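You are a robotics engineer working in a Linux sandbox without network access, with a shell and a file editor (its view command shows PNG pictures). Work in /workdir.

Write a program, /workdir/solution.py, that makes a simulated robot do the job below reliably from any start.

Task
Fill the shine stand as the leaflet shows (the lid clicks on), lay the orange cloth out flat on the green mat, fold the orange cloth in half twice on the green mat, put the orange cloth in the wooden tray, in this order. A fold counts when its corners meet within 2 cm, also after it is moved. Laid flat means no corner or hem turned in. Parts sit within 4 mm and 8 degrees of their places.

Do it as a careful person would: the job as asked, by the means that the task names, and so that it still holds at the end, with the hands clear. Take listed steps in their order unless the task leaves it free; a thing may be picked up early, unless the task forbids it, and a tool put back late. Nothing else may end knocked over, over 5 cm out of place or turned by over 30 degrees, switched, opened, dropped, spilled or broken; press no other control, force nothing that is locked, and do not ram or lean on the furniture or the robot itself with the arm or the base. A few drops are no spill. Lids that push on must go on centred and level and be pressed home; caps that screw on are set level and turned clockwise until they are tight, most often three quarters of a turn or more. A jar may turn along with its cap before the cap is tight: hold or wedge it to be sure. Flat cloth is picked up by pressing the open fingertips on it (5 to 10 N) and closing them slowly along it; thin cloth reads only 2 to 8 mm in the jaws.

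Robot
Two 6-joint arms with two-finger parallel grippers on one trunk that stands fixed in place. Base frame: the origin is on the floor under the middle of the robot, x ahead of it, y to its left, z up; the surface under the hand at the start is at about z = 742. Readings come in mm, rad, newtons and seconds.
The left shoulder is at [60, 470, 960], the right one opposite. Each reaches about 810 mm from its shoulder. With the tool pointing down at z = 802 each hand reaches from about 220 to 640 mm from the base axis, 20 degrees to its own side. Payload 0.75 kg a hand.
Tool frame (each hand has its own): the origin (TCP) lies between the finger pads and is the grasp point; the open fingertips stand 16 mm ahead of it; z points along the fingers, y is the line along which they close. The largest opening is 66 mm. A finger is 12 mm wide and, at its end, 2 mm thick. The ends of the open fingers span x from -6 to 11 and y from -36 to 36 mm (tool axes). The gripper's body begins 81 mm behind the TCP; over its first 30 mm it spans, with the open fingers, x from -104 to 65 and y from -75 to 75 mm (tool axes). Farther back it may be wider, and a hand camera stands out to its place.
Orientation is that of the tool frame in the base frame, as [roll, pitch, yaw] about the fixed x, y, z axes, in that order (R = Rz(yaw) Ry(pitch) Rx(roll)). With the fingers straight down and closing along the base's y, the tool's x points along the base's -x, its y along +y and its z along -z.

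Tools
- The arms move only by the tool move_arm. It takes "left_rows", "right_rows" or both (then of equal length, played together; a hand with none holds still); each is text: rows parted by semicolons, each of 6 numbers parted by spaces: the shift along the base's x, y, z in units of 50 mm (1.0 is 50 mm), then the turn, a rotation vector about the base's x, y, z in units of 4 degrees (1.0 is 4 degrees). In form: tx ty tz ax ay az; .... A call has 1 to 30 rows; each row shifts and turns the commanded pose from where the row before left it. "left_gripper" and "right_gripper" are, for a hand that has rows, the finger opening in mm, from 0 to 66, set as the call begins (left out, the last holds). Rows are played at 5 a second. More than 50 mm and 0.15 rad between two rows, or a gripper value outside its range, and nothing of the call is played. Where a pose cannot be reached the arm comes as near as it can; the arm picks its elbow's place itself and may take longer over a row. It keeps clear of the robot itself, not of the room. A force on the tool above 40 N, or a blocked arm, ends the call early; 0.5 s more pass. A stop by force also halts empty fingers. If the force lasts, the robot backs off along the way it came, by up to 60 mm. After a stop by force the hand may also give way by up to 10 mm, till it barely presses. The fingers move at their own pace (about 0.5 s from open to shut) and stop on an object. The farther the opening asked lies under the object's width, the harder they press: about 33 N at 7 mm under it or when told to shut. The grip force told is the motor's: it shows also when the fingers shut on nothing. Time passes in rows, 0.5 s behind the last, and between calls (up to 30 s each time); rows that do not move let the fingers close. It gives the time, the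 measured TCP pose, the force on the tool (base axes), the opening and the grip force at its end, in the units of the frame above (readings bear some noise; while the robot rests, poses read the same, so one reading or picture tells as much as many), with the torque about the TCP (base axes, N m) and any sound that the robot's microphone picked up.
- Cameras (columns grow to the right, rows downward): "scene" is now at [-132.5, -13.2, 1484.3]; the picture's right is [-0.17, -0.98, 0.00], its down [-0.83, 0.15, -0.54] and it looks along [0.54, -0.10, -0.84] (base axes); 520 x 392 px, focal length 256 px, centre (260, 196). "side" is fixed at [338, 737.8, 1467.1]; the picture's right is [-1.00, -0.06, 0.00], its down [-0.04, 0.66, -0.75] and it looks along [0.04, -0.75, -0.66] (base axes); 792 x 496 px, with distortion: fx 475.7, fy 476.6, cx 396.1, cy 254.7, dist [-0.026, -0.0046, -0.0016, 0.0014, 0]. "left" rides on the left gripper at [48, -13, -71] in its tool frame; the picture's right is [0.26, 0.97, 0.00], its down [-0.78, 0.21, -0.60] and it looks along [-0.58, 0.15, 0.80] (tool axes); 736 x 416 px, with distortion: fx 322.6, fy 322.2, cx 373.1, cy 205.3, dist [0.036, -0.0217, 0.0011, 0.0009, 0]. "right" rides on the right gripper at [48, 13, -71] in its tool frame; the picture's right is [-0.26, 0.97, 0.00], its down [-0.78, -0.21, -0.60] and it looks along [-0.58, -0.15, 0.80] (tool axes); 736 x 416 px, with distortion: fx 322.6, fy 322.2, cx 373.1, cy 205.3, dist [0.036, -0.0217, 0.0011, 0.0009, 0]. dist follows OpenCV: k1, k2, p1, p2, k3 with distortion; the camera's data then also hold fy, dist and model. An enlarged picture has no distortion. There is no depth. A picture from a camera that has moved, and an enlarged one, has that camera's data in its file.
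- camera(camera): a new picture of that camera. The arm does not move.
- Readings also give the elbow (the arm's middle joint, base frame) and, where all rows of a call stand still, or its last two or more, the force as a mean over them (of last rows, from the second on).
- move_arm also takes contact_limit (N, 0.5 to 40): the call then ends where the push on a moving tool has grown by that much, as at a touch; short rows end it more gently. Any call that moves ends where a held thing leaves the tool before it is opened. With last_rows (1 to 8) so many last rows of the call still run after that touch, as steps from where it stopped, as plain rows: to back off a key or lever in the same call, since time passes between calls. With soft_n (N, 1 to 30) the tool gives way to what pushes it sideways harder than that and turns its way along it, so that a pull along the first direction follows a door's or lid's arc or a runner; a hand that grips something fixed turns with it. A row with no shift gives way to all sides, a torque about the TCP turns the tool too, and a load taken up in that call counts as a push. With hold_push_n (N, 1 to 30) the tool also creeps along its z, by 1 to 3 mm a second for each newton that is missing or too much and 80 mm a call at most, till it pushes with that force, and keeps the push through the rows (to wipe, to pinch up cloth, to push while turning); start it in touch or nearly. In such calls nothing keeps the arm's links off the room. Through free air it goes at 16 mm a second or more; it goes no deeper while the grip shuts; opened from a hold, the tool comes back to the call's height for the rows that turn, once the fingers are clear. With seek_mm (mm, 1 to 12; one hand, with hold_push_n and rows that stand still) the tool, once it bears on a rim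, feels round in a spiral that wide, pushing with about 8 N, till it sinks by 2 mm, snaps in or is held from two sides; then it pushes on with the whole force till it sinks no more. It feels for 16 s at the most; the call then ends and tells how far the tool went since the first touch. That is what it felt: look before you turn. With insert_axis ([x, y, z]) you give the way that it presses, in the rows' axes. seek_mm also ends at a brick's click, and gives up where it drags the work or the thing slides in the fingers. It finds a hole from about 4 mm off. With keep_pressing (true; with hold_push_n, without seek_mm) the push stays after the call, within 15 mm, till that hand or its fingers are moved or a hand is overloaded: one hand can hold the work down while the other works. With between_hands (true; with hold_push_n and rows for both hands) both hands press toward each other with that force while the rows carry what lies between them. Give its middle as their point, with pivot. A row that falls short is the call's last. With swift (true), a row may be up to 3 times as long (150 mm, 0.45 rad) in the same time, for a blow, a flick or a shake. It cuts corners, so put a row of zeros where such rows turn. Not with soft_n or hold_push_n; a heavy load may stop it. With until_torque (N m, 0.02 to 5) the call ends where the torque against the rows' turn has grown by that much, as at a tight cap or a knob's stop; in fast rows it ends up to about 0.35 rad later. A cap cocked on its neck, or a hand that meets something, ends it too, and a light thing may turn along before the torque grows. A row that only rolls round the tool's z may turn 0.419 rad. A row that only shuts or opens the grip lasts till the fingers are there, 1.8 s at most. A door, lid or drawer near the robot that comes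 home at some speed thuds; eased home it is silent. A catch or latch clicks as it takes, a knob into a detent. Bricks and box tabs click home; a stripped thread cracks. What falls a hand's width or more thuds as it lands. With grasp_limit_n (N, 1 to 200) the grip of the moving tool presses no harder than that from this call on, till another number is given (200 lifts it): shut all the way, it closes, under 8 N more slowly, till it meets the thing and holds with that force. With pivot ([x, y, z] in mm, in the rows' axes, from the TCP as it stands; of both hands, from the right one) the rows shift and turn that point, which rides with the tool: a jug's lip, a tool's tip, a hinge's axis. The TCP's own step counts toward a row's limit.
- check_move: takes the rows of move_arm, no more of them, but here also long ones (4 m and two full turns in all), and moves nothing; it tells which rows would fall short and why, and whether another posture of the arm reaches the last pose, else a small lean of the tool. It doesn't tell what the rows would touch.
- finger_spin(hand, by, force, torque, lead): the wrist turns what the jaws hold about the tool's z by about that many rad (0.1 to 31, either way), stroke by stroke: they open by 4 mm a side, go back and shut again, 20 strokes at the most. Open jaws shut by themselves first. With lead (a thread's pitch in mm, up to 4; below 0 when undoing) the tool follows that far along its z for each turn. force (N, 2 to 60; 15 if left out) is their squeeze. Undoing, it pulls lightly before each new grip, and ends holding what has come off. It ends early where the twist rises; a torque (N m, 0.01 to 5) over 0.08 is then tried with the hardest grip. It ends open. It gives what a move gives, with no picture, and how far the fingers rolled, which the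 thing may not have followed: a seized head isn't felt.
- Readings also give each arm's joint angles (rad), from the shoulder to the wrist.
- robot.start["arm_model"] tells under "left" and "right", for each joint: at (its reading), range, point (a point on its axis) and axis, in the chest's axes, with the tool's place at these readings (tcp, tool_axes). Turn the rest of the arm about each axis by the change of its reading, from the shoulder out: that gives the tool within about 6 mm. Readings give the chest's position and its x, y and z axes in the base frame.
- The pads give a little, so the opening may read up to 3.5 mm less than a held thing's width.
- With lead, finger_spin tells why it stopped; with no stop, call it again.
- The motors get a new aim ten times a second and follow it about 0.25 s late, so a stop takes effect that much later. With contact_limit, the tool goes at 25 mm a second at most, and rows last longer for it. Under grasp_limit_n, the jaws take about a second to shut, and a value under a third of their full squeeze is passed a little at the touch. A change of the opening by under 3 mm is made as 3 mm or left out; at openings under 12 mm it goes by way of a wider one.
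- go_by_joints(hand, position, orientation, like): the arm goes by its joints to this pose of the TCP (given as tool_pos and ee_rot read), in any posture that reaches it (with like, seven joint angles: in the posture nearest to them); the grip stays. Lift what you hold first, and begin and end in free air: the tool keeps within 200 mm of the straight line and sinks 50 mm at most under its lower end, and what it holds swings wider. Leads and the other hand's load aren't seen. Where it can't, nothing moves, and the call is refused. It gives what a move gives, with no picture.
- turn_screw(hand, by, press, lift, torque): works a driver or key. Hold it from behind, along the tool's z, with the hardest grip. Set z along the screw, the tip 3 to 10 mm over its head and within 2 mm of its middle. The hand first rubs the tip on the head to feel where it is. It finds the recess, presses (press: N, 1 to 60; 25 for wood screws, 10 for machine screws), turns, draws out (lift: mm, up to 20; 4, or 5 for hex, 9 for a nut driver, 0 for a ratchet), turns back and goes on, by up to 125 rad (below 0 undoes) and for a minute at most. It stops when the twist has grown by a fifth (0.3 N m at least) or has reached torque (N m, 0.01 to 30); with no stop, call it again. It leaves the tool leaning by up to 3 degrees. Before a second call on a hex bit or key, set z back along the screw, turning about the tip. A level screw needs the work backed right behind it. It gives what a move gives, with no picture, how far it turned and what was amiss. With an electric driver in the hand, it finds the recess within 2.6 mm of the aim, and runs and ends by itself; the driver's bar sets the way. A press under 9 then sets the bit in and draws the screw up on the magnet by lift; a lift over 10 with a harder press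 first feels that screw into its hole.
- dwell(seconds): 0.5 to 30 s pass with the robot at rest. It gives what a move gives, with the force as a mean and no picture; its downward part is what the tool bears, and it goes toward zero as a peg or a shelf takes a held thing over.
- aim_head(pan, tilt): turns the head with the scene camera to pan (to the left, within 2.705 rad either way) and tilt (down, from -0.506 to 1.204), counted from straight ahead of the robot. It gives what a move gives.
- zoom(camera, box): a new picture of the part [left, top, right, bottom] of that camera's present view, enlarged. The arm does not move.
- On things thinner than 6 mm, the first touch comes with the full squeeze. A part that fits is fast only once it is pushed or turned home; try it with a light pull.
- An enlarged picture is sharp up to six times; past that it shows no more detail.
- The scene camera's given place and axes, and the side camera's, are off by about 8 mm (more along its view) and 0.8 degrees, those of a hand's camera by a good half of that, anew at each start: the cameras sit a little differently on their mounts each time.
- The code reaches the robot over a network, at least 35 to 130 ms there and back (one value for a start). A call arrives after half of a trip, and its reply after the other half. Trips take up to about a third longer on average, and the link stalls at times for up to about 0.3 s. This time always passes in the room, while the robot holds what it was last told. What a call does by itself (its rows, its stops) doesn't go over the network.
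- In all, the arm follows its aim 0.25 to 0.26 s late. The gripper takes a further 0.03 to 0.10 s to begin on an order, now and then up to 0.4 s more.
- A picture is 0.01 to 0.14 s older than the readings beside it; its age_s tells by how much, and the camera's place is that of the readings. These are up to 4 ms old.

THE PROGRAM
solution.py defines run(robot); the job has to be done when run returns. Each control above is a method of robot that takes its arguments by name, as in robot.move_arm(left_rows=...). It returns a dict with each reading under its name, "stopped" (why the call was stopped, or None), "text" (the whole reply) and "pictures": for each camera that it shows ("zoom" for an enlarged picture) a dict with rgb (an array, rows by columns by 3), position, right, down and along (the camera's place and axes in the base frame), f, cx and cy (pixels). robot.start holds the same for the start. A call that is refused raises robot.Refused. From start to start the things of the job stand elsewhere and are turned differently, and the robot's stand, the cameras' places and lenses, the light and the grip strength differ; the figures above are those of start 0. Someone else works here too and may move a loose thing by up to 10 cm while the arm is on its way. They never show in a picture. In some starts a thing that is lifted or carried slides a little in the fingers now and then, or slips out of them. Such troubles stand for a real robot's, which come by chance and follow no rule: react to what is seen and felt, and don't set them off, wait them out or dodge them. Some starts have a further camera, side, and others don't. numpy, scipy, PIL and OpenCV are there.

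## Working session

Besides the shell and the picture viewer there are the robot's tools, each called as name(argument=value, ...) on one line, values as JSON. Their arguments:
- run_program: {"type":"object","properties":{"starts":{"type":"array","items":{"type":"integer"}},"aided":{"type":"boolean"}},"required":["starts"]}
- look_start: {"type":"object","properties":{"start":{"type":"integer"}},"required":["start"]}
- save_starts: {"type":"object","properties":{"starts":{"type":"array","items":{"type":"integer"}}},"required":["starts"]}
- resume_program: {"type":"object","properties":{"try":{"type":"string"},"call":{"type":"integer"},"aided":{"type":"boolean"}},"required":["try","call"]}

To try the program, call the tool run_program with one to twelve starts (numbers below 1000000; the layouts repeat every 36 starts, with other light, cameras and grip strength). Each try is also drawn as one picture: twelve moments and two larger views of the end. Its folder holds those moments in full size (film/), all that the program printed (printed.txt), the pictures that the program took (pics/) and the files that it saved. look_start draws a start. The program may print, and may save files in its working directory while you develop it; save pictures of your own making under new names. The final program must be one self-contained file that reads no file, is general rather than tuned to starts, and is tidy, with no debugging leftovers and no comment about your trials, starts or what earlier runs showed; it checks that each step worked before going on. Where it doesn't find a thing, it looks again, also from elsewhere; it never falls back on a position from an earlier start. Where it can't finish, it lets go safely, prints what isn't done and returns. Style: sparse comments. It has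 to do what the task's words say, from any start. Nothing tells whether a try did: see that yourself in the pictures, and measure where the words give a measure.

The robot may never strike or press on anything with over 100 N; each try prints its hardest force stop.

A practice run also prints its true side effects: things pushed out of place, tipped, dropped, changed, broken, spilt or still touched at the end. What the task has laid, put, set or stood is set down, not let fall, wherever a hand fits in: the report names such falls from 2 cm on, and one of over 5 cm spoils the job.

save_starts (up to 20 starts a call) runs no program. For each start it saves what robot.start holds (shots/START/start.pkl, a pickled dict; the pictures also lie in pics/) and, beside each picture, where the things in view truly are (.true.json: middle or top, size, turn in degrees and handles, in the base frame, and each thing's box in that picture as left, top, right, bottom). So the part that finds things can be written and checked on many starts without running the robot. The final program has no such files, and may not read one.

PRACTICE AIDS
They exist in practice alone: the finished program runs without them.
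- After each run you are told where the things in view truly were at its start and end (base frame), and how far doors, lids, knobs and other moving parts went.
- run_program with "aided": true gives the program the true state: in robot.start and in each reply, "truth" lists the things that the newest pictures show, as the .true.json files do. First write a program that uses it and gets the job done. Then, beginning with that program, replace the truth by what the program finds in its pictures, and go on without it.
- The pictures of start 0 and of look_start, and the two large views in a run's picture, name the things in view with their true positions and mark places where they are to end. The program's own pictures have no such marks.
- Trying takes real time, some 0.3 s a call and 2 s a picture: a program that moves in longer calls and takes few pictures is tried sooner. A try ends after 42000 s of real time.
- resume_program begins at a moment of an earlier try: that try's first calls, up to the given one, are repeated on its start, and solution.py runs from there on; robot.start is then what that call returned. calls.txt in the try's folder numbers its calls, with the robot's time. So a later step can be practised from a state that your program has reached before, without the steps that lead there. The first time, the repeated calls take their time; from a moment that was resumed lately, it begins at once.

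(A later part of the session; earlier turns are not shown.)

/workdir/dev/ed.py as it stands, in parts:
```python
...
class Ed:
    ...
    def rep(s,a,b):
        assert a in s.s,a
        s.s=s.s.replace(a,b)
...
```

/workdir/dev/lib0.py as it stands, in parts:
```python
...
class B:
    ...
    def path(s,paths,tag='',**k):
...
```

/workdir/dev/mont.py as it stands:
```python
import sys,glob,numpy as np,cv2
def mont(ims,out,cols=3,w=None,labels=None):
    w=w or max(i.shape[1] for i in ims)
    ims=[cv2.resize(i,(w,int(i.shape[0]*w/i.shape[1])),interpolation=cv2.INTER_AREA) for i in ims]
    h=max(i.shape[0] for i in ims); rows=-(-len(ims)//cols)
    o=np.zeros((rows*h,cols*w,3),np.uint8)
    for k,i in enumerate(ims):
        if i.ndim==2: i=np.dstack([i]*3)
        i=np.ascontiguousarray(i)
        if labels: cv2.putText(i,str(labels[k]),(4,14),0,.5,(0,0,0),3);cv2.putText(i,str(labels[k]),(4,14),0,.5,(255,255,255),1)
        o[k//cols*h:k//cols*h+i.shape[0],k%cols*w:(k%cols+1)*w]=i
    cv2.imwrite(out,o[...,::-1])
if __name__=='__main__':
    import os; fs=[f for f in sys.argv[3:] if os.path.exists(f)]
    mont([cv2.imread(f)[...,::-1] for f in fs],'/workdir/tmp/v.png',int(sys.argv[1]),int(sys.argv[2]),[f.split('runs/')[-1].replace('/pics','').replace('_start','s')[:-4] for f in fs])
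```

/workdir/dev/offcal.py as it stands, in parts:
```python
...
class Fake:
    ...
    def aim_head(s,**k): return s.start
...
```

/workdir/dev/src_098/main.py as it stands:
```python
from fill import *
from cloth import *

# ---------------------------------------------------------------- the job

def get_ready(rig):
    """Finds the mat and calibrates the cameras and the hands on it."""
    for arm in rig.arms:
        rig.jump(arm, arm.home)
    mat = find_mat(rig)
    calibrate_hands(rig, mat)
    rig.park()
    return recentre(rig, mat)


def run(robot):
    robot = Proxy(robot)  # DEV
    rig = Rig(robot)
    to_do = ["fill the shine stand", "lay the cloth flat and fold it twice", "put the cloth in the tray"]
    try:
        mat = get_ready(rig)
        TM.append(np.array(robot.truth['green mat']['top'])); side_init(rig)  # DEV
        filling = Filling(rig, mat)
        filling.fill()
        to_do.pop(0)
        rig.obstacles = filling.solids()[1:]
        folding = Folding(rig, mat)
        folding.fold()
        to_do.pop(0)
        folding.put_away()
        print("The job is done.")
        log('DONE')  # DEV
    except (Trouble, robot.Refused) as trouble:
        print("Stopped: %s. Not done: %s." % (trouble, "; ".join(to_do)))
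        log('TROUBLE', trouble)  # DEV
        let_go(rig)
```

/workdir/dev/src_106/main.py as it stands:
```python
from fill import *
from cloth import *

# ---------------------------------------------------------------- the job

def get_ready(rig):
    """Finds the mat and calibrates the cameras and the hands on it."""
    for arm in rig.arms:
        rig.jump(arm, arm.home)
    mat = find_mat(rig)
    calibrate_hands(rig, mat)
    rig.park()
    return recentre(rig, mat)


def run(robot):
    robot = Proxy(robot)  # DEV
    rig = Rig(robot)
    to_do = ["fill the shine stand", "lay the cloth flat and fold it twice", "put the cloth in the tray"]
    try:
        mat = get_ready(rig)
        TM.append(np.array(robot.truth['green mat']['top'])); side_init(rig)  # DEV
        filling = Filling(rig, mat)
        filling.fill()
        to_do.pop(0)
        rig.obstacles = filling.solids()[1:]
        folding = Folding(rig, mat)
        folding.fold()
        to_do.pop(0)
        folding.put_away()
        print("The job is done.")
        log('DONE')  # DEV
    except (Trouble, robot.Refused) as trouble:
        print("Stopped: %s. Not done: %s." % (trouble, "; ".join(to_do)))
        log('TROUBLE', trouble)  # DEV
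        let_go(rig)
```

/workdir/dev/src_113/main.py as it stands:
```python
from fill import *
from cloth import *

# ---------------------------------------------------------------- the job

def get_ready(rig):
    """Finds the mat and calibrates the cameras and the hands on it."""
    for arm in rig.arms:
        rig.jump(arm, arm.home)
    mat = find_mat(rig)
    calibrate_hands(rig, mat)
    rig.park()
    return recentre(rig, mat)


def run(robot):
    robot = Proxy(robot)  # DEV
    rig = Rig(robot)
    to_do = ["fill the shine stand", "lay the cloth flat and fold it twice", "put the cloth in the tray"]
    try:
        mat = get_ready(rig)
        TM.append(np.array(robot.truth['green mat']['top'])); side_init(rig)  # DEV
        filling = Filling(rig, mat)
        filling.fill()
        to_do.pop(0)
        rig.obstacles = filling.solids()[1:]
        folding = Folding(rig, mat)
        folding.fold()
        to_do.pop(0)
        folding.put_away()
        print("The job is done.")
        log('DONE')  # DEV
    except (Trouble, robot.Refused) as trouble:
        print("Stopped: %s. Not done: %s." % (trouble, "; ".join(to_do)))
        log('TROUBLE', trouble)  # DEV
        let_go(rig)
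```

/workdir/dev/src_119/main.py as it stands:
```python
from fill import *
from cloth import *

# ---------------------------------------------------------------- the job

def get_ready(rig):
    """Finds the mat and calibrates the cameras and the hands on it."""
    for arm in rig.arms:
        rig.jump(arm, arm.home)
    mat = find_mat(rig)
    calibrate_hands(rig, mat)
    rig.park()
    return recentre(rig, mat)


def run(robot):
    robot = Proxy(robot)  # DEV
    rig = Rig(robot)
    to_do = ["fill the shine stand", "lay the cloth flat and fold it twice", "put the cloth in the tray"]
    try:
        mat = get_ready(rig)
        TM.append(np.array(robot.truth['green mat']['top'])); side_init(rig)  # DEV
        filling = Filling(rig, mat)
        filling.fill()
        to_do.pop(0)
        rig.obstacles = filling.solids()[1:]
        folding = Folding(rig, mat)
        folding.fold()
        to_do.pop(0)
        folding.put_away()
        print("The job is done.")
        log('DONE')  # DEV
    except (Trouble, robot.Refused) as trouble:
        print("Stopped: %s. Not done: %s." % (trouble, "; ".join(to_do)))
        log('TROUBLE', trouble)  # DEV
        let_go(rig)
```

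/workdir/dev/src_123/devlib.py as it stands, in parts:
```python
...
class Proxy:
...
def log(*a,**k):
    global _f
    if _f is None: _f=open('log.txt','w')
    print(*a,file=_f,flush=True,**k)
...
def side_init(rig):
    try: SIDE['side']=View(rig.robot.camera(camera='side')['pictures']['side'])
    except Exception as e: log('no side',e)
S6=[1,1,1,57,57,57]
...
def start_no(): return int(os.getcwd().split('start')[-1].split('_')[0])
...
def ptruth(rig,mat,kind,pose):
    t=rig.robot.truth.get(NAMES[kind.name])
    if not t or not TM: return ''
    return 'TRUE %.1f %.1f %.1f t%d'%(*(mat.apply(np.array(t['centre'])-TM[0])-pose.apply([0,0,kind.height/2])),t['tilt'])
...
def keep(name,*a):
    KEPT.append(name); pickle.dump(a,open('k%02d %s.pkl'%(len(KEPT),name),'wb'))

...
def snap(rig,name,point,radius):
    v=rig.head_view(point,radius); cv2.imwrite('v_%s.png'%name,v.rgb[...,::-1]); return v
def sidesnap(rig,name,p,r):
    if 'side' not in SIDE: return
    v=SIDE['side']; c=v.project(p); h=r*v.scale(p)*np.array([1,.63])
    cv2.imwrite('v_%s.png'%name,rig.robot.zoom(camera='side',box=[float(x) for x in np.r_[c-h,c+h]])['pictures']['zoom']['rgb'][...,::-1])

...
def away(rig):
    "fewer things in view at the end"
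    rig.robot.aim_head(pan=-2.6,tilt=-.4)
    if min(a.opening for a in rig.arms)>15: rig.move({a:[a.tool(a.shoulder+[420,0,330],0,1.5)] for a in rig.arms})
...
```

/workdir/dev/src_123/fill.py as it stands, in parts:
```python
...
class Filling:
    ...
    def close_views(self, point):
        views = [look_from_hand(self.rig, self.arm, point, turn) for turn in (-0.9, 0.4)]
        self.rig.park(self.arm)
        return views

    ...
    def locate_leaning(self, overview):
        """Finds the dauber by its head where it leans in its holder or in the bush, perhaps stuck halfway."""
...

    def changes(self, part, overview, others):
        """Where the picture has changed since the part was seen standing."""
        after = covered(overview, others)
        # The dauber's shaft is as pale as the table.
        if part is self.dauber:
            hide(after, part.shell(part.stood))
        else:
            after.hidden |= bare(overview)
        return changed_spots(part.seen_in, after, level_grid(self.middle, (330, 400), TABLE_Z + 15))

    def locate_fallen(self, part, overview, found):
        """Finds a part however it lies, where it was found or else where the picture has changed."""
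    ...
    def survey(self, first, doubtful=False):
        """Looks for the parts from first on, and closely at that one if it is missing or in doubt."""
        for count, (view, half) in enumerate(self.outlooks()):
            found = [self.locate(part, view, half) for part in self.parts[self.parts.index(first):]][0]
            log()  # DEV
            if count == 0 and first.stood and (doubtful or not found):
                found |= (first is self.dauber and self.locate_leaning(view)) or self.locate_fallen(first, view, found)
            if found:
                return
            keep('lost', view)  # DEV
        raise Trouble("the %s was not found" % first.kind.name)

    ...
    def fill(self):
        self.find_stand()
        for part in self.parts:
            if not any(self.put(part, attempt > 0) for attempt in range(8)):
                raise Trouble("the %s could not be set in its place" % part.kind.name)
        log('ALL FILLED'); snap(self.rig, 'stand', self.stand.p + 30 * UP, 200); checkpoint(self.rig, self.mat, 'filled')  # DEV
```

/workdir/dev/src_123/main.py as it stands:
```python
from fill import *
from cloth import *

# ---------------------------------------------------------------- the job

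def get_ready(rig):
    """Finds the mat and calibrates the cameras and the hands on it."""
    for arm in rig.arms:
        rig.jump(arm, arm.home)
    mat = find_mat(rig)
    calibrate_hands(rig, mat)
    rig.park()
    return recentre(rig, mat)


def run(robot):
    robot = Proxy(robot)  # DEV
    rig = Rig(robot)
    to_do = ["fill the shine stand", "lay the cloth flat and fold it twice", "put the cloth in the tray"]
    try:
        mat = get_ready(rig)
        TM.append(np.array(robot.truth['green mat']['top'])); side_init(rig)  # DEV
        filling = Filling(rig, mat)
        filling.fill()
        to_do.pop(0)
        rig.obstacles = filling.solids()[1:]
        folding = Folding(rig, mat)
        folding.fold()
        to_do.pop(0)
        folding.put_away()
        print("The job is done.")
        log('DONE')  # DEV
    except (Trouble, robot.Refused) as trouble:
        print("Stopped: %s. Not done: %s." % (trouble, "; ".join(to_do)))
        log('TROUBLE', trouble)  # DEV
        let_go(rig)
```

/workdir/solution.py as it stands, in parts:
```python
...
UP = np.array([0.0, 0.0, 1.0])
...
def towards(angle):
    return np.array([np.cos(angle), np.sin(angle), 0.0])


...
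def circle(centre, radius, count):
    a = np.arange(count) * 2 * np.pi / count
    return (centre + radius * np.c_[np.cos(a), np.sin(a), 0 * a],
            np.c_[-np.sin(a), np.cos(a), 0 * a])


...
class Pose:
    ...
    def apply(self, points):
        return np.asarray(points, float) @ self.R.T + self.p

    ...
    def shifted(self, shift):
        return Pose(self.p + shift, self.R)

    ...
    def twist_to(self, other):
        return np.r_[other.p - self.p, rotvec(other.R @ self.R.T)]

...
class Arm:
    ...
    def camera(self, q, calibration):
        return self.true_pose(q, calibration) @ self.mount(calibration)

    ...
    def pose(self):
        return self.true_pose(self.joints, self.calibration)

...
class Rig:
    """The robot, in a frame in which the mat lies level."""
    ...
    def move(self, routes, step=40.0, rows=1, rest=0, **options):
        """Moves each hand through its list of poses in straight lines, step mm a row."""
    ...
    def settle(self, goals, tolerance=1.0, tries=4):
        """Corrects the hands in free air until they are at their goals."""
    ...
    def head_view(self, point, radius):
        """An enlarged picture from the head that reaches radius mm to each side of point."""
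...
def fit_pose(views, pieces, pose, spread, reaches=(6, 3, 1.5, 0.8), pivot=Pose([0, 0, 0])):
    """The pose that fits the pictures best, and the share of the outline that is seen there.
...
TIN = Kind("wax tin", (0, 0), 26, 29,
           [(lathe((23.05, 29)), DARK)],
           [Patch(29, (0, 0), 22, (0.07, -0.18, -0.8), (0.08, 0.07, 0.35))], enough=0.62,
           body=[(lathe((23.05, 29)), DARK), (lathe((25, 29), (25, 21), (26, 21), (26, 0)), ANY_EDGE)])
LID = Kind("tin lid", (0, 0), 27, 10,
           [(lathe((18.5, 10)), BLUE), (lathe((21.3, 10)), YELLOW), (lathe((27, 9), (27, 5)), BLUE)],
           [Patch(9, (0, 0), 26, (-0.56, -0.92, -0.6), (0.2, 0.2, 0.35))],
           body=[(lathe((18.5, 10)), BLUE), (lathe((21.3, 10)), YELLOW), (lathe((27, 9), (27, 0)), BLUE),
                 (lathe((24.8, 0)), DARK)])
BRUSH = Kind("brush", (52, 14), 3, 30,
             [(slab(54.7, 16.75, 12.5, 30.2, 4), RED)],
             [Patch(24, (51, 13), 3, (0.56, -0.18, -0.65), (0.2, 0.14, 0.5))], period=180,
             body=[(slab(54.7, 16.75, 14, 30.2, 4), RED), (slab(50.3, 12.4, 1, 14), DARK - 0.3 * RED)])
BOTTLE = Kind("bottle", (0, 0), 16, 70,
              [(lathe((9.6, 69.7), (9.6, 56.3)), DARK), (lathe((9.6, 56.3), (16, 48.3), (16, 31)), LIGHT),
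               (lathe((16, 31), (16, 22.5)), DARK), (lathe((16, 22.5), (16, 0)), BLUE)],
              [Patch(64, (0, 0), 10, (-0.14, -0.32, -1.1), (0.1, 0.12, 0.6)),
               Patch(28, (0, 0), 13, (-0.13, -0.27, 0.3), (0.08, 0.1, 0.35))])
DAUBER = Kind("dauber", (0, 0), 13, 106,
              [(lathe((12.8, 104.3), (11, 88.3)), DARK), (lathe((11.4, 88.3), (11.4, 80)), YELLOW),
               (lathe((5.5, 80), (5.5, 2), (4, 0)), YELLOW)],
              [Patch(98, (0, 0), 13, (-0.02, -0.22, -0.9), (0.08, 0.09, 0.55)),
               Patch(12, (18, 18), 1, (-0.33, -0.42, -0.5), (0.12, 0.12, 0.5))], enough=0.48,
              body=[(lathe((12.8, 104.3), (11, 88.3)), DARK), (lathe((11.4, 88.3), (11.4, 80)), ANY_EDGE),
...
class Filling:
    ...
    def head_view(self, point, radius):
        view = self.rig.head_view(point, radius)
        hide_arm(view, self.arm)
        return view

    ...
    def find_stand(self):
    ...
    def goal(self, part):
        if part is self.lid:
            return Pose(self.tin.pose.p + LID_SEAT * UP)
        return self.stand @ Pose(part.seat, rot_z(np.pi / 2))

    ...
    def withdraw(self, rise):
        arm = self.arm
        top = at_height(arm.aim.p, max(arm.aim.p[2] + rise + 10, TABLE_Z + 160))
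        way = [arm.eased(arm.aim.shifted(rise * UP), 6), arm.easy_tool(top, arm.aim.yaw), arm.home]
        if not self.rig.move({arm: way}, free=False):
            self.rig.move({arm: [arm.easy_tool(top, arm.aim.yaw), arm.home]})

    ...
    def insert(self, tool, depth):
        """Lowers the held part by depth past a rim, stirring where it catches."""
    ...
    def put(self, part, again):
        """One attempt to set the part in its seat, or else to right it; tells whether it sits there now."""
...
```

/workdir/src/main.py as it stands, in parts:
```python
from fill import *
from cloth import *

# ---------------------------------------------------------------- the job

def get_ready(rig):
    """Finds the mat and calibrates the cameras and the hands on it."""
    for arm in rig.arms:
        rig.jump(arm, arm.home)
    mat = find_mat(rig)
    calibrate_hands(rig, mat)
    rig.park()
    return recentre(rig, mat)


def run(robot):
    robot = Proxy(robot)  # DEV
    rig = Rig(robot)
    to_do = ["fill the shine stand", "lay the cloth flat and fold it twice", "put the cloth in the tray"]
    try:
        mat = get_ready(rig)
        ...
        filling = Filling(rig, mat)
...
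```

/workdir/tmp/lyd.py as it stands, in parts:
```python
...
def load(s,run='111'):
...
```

View /workdir/tmp/v.png

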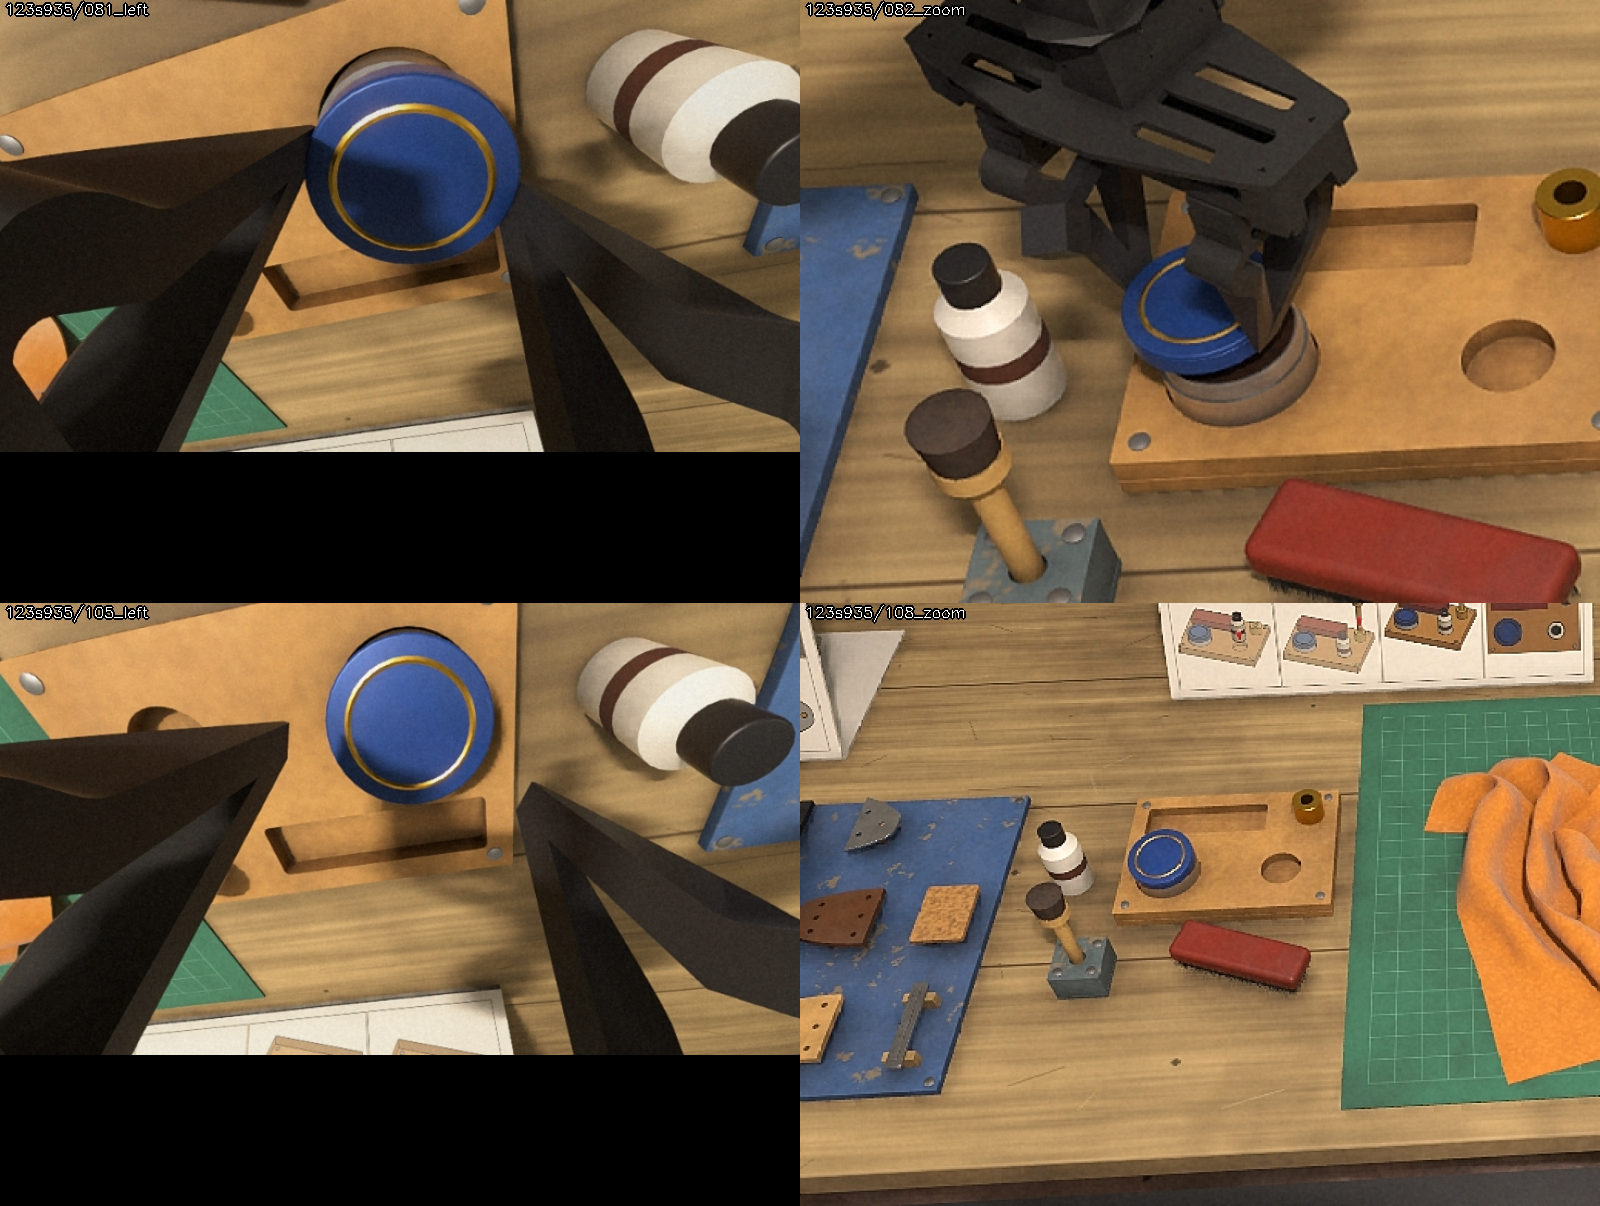

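```bash
cd /workdir && cat > dev/stub_lid.py <<'EOF'
import sys; sys.path.insert(0,'/workdir/src')
from main import *
def tr(rig,tag):
    rig.head_view(np.array([495,275,770.]),150)
    log(tag,len(rig.robot.calls),*[(n[:9],rig.robot.truth[n]) for n in('small wax tin','blue tin lid') if n in rig.robot.truth])
def run(robot):
    pics={c:robot.camera(camera=c)['pictures'][c] for c in('left','right','scene')}
    robot.start['pictures']=pics
    if 'arm_model' not in robot.start: robot.start['arm_model']=pickle.load(open('/workdir/tmp/arm_model.pkl','rb'))
    robot=Proxy(robot); rig=Rig(robot)
    try:
        mat=get_ready(rig); TM.append(np.array(robot.truth['green mat']['top'])); side_init(rig)
        f=Filling(rig,mat); f.find_stand(); tr(rig,'start')
        f.tin.pose=f.tin.stood=Pose(mat.apply(np.array([*robot.truth['small wax tin']['centre'][:2],748.])-TM[0]))
        f.lid.stood=Pose([297,331,740.]); f.lid.seen_in=f.head_view(f.middle+20*UP,330); f.lid.pose=f.goal(f.lid)
        sidesnap(rig,'side',f.lid.pose.p,60); snap(rig,'head',f.lid.pose.p,60)
        r=rig.robot; rig.robot=None; pickle.dump((f,TM[0]),open('lid.pkl','wb')); rig.robot=r; log('saved at',len(r.calls))
    except Trouble as e: log('TROUBLE',e)
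    away(rig)
EOF
ls shots | head -3; python3 - <<'EOF'
import pickle,glob
p=sorted(glob.glob('/workdir/shots/*/start.pkl'))[0]
s=pickle.load(open(p,'rb')); print(s.keys())
pickle.dump(s['arm_model'],open('/workdir/tmp/arm_model.pkl','wb'))
EOF
cp dev/stub_lid.py solution.py
```

```text
0
1
10
dict_keys(['stopped', 'text', 't', 'left_tool_pos', 'left_ee_rot', 'left_force', 'left_wrist_torque', 'left_opening', 'left_grasp_force', 'left_joint angles', 'left_elbow', 'right_tool_pos', 'right_ee_rot', 'right_force', 'right_wrist_torque', 'right_opening', 'right_grasp_force', 'right_joint angles', 'right_elbow', 'chest position', 'chest axes', 'head pan, tilt', 'pictures', 'arm_model'])
```

resume_program(try="123_start935", call=89, aided=true)

```text
start 935: the program ran to its end; ended at 174 s after 45 calls; force stops 0; side effects: none; picture: runs/125_start935/film.png
truly, at the start (base frame, mm): small wax tin middle [312.0, 240.0, 754.0], turned 143.0 degrees; white lotion bottle middle [506.0, 360.0, 775.0], turned -153.0 degrees; red shine brush middle [405.0, 203.0, 755.0], turned -109.0 degrees; dauber middle [405.0, 330.0, 797.0], turned -90.0 degrees; blue tin lid middle [297.0, 331.0, 745.0], turned 24.0 degrees; orange cloth middle [479.0, -56.0, 753.0], its own corners [[543.0, 59.0, 744.0], [635.0, -70.0, 743.0], [458.0, -205.0, 743.0], [287.0, -5.0, 743.0]], 51% lying open; green mat top [495.0, -100.0, 742.0], turned -90.0 degrees; wooden tray top [465.0, -450.0, 745.0], turned -90.0 degrees; steel shank middle [355.0, 450.0, 762.0], turned 0.0 degrees; cork filler middle [460.0, 450.0, 762.0], turned 0.0 degrees; pale heel lift middle [355.0, 541.0, 763.0], turned -90.0 degrees; dark heel lift middle [460.0, 541.0, 763.0], turned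 -90.0 degrees
truly, at the end (base frame, mm): small wax tin middle [497.0, 275.0, 762.0], turned 142.0 degrees; white lotion bottle middle [506.0, 360.0, 775.0], turned -153.0 degrees; red shine brush middle [405.0, 203.0, 755.0], turned -109.0 degrees; dauber middle [405.0, 330.0, 797.0], turned -90.0 degrees; blue tin lid middle [495.0, 275.0, 778.0], turned 25.0 degrees; orange cloth middle [479.0, -56.0, 753.0], its own corners [[543.0, 59.0, 744.0], [635.0, -70.0, 743.0], [458.0, -205.0, 743.0], [287.0, -5.0, 743.0]], 51% lying open; green mat top [495.0, -100.0, 742.0], turned -90.0 degrees
```

```bash
cd /workdir && cp dev/solution_123.py solution.py; cat runs/125_start935/log.txt | tail -12; ls runs/125_start935; python3 dev/mont.py 2 800 runs/125_start935/v_side.png runs/125_start935/v_head.png
```

```text
left 7 7 [0.16, 0.19, 0.14, 0.23, 0.13, 0.15, 0.18] [-0.3, -0.0, 0.6, 0.2, 0.0, -0.2, -0.6, -0.5, 0.4, -1.4, 0.7, 1.0, -1.6, -0.4, 0.4] 64 0.34
right 7 7 [0.14, 0.1, 0.16, 0.16, 0.16, 0.14, 0.12] [0.4, 0.3, 0.1, -0.5, 0.6, 1.0, 0.7, -0.6, 1.8, 0.5, -0.0, -0.6, -1.2, -0.3, 0.6] 59 0.38
    dauber 0.7
stand 0.73 [ 25.3 325.3  -2. ] [ 25.1 326.   -2. ] 0.03
start 37 ('small wax', {'name': 'small wax tin', 'centre': [497.0, 275.0, 762.0], 'size': [52.0, 52.0, 29.0], 'yaw': 142.0, 'tilt': 0, 'foot_top_z': [748.0, 777.0]}) ('blue tin ', {'name': 'blue tin lid', 'centre': [495.0, 275.0, 778.0], 'size': [54.0, 54.0, 10.0], 'yaw': 25.0, 'tilt': 9, 'foot_top_z': [767.0, 789.0]})
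saved at 40
calls.txt
film
film.png
lid.pkl
log.txt
pics
printed.txt
solution.py
v_head.png
v_side.png
```

View /workdir/tmp/v.png

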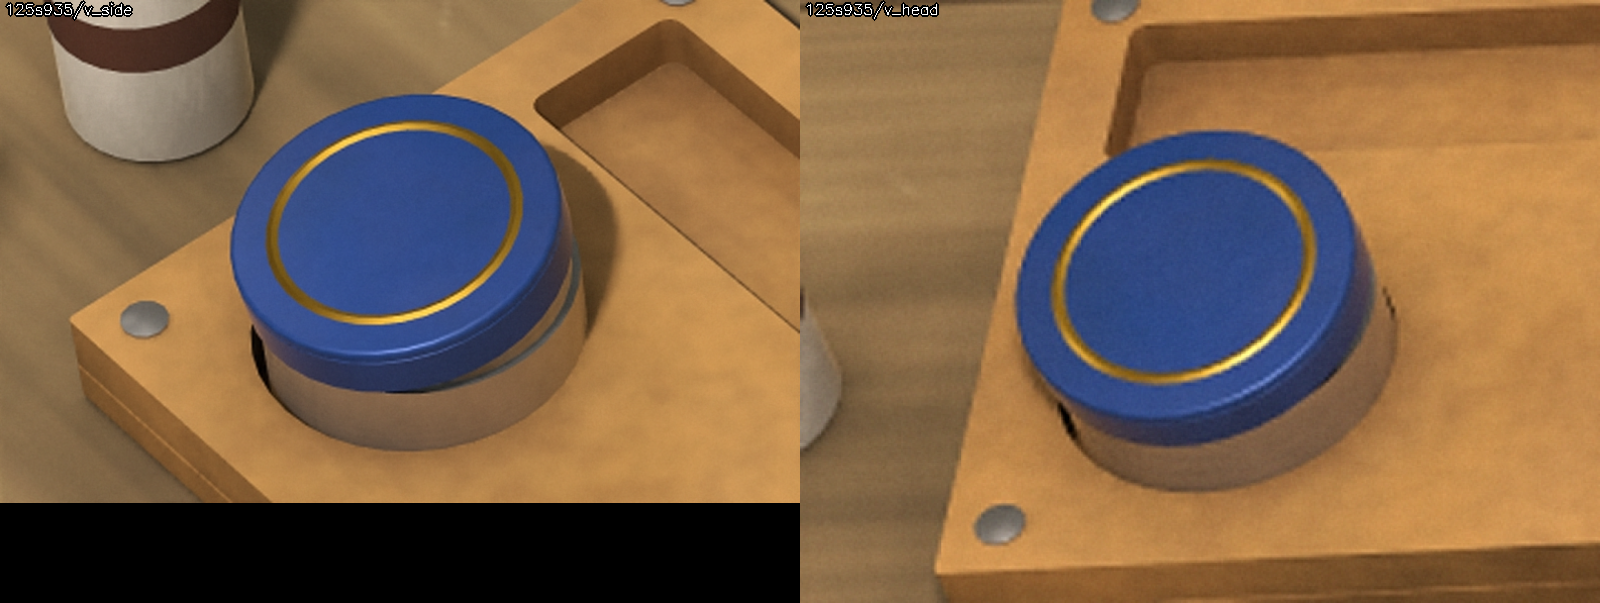

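```bash
cd /workdir && cat > dev/stub_lid2.py <<'EOF'
import sys; sys.path.insert(0,'/workdir/src')
from main import *
def tr(rig,tag):
    rig.head_view(np.array([495,275,770.]),150)
    log(tag,len(rig.robot.calls),*[(n[:9],rig.robot.truth[n]['centre'],rig.robot.truth[n]['tilt']) for n in('small wax tin','blue tin lid') if n in rig.robot.truth])
def run(robot):
    f,tm=pickle.load(open('/workdir/runs/125_start935/lid.pkl','rb')); rig=f.rig; rig.robot=Proxy(robot); TM.append(tm); side_init(rig)
    for p,k in zip(f.parts,(TIN,LID,BRUSH,BOTTLE,DAUBER)): p.kind=k
    try:
        for k in range(3):
            ok=f.put(f.lid,True); tr(rig,'after %s'%ok)
            if ok: break
    except Trouble as e: log('TROUBLE',e)
    away(rig)
EOF
tail -8 runs/125_start935/calls.txt; cp dev/stub_lid2.py solution.py
```

```text
127 164.9 s camera
128 167.3 s move_arm
129 167.5 s zoom
130 167.6 s zoom
131 167.7 s zoom
132 167.8 s zoom
133 170.6 s aim_head
134 173.7 s move_arm
```

resume_program(try="125_start935", call=132, aided=true)

```text
start 935: the program ran to its end; ended at 206 s after 19 calls; force stops 0; side effects: none; picture: runs/126_start935/film.png
truly, at the start (base frame, mm): small wax tin middle [312.0, 240.0, 754.0], turned 143.0 degrees; white lotion bottle middle [506.0, 360.0, 775.0], turned -153.0 degrees; red shine brush middle [405.0, 203.0, 755.0], turned -109.0 degrees; dauber middle [405.0, 330.0, 797.0], turned -90.0 degrees; blue tin lid middle [297.0, 331.0, 745.0], turned 24.0 degrees; orange cloth middle [479.0, -56.0, 753.0], its own corners [[543.0, 59.0, 744.0], [635.0, -70.0, 743.0], [458.0, -205.0, 743.0], [287.0, -5.0, 743.0]], 51% lying open; green mat top [495.0, -100.0, 742.0], turned -90.0 degrees; wooden tray top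 [465.0, -450.0, 745.0], turned -90.0 degrees; steel shank middle [355.0, 450.0, 762.0], turned 0.0 degrees; cork filler middle [460.0, 450.0, 762.0], turned 0.0 degrees; pale heel lift middle [355.0, 541.0, 763.0], turned -90.0 degrees; dark heel lift middle [460.0, 541.0, 763.0], turned -90.0 degrees
truly, at the end (base frame, mm): small wax tin middle [497.0, 275.0, 762.0], turned 142.0 degrees; white lotion bottle middle [506.0, 360.0, 775.0], turned -153.0 degrees; red shine brush middle [405.0, 203.0, 755.0], turned -109.0 degrees; dauber middle [405.0, 330.0, 797.0], turned -90.0 degrees; blue tin lid middle [495.0, 275.0, 778.0], turned 25.0 degrees; orange cloth middle [479.0, -56.0, 753.0], its own corners [[543.0, 59.0, 744.0], [635.0, -70.0, 743.0], [458.0, -205.0, 743.0], [287.0, -5.0, 743.0]], 51% lying open; green mat top [495.0, -100.0, 742.0], turned -90.0 degrees
```

```bash
cd /workdir && cp dev/solution_123.py solution.py; cat runs/126_start935/log.txt
```

```text
    tin lid 0.63    brush 1.0    bottle 0.95    dauber 0.7
  fallen 32 0.54 [512.9 288.1 744.2] [ 0.3  0.3 -0.9] TRUE -21.7 -13.1 33.8 t9
plan tin lid [3. 1. 5. 0. 0.]
lean 0
  near 0.21 [-5.7  1.2  3.6] TRUE -5.4 -7.0 11.4 t9
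after False 11 ('small wax', [497.0, 275.0, 762.0], 0) ('blue tin ', [495.0, 275.0, 778.0], 9)
    tin lid 0.64    brush 1.0    bottle 0.95    dauber 0.7
  fallen 32 0.57 [513.1 287.5 744.5] [ 0.4  0.2 -0.9] TRUE -21.9 -12.5 33.5 t9
TROUBLE the tin lid is out of reach
```

```bash
cd /workdir && PYTHONPATH=dev python3 - <<'EOF'
from ed import Ed
with Ed('src/fill.py') as e:
    e.rep('''    def changes(self, part, overview, others):''','''    def locate_ajar(self, overview):
        """Finds the lid where it lies on the tin, perhaps cocked or off its middle."""
        part, seat = self.lid, self.goal(self.lid)
        views = self.close_views(seat.p + LID.height * UP) + [overview]
        starts = [3 * UP] + list(circle(part.depth * UP, 9, 6)[0])
        pose, support = max((fit_pose(views, LID.pieces, seat.shifted(shift), [4, 4, 3, 0.1, 0.1, 0],
                                      (9, 6, 3, 1.5, 0.8), Pose(part.middle)) for shift in starts),
                            key=lambda fit: fit[1])
        log('  ajar', round(support, 2), seat.twist_to(pose) * S6, ptruth(self.rig, self.mat, part.kind, pose))  # DEV
        keep('ajar', views, seat, pose)  # DEV
        if support > 0.6:
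            part.pose, part.pieces = pose, LID.pieces
        return support > 0.6

    def changes(self, part, overview, others):''')
    e.rep('''                found |= (first is self.dauber and self.locate_leaning(view)) or self.locate_fallen(first, view, found)
''','''                found |= ((first is self.dauber and self.locate_leaning(view))
                          or (first is self.lid and self.locate_ajar(view)) or self.locate_fallen(first, view, found))
''')
EOF
cp dev/stub_lid2.py solution.py
```

```text
(no output)
```

resume_program(try="125_start935", call=132, aided=true)

```text
start 935: the program ran to its end; ended at 220 s after 36 calls; force stops 0; side effects: none; picture: runs/127_start935/film.png
truly, at the start (base frame, mm): small wax tin middle [312.0, 240.0, 754.0], turned 143.0 degrees; white lotion bottle middle [506.0, 360.0, 775.0], turned -153.0 degrees; red shine brush middle [405.0, 203.0, 755.0], turned -109.0 degrees; dauber middle [405.0, 330.0, 797.0], turned -90.0 degrees; blue tin lid middle [297.0, 331.0, 745.0], turned 24.0 degrees; orange cloth middle [479.0, -56.0, 753.0], its own corners [[543.0, 59.0, 744.0], [635.0, -70.0, 743.0], [458.0, -205.0, 743.0], [287.0, -5.0, 743.0]], 51% lying open; green mat top [495.0, -100.0, 742.0], turned -90.0 degrees; wooden tray top [465.0, -450.0, 745.0], turned -90.0 degrees; steel shank middle [355.0, 450.0, 762.0], turned 0.0 degrees; cork filler middle [460.0, 450.0, 762.0], turned 0.0 degrees; pale heel lift middle [355.0, 541.0, 763.0], turned -90.0 degrees; dark heel lift middle [460.0, 541.0, 763.0], turned -90.0 degrees
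truly, at the end (base frame, mm): small wax tin middle [495.0, 275.0, 762.0], turned 139.0 degrees; white lotion bottle middle [506.0, 360.0, 775.0], turned -153.0 degrees; red shine brush middle [405.0, 203.0, 755.0], turned -109.0 degrees; dauber middle [405.0, 330.0, 797.0], turned -90.0 degrees; blue tin lid middle [495.0, 275.0, 774.0], turned 27.0 degrees; orange cloth middle [479.0, -56.0, 753.0], its own corners [[543.0, 59.0, 744.0], [635.0, -70.0, 743.0], [458.0, -205.0, 743.0], [287.0, -5.0, 743.0]], 51% lying open; green mat top [495.0, -100.0, 742.0], turned -90.0 degrees
```

```bash
cd /workdir && cp dev/solution_123.py solution.py; cat runs/127_start935/log.txt
```

```text
    tin lid 0.63    brush 1.0    bottle 0.95    dauber 0.68
  ajar 0.98 [-1.3  1.   2.9 -0.1 -7.9  0. ] TRUE -0.0 -1.0 1.2 t9
plan tin lid [7. 7. 5. 0. 0.]
lean 0
  near 0.78 [ 0.  -0.1  0.5] TRUE -0.0 -0.9 0.7 t9
  shut 12 l -1.1 0.2 -0.0 F0 1 6 o52.8
  way 8 0
  in hand 0.78 [0.5 0.4 0.3] [ 1.2 -0.6 -0. ] TRUE -0.6 -0.9 0.7 t2
  down 7.4 18 l 3.5 -1.2 3.9 F1 0 4 o52.8
  stir 19 l 2.4 -1.5 2.0 F6 -4 -1 o52.8
  down 1.1 20 l 0.5 -0.5 0.9 F-2 0 2 o52.8
TEXT 28 heard: snap
  pressed 23 28 l -0.5 0.0 -1.6 F2 -1 21 o0.0
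  placed 0.81 [-1.9  0.6 -0.3] [0.7 0.2 0. ] TRUE -2.0 -0.0 0.0 t0
after True 34 ('small wax', [495.0, 275.0, 762.0], 0) ('blue tin ', [495.0, 275.0, 774.0], 0)
```

```bash
cd /workdir && cat > dev/stub_lid3.py <<'EOF'
import sys; sys.path.insert(0,'/workdir/src')
from main import *
def tr(rig,f,tag):
    rig.head_view(f.middle+20*UP,330)
    log(tag,len(rig.robot.calls),*[(n[:9],I(np.array(rig.robot.truth[n]['centre'])-TM[0]),rig.robot.truth[n]['tilt']) for n in('small wax tin','blue tin lid') if n in rig.robot.truth])
def run(robot):
    robot=Proxy(robot); rig=Rig(robot); rng=np.random.default_rng(start_no())
    try:
        mat=get_ready(rig); TM.append(np.array(robot.truth['green mat']['top'])); side_init(rig)
        f=Filling(rig,mat); f.find_stand(); arm=f.arm
        any(f.put(f.tin,k>0) for k in range(4))
        real=f.insert; todo=['cock','cock','drop']
        def bad(tool,depth):
            if not todo: return real(tool,depth)
            kind=todo.pop(0); off=towards(rng.uniform(0,6.3))*(rng.uniform(2.5,4) if kind=='cock' else rng.uniform(2,14))
            log('INJECT',kind,off)
            tool=tool.shifted(off); rig.move({arm:[tool.shifted((depth+4)*UP)]},step=5,rest=1); rig.settle({arm:tool.shifted((depth+3)*UP)},1,2)
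            if kind=='cock':
                rig.move({arm:[tool.shifted(5*UP)]},step=2.5,rest=1,free=False); return True
            rig.move({arm:[arm.aim]},grip=66,rest=2); arm.opening=0
            raise StopIteration
        f.insert=bad
        for k in range(8):
            try: ok=f.put(f.lid,k>0)
            except StopIteration: ok=False; f.withdraw(30)
            tr(rig,f,'AFTER %s'%ok)
            if ok: break
    except Trouble as e: log('TROUBLE',e)
    rig.robot.aim_head(pan=-2.6,tilt=-.4)
    away(rig)
EOF
cp dev/stub_lid3.py solution.py
```

```text
(no output)
```

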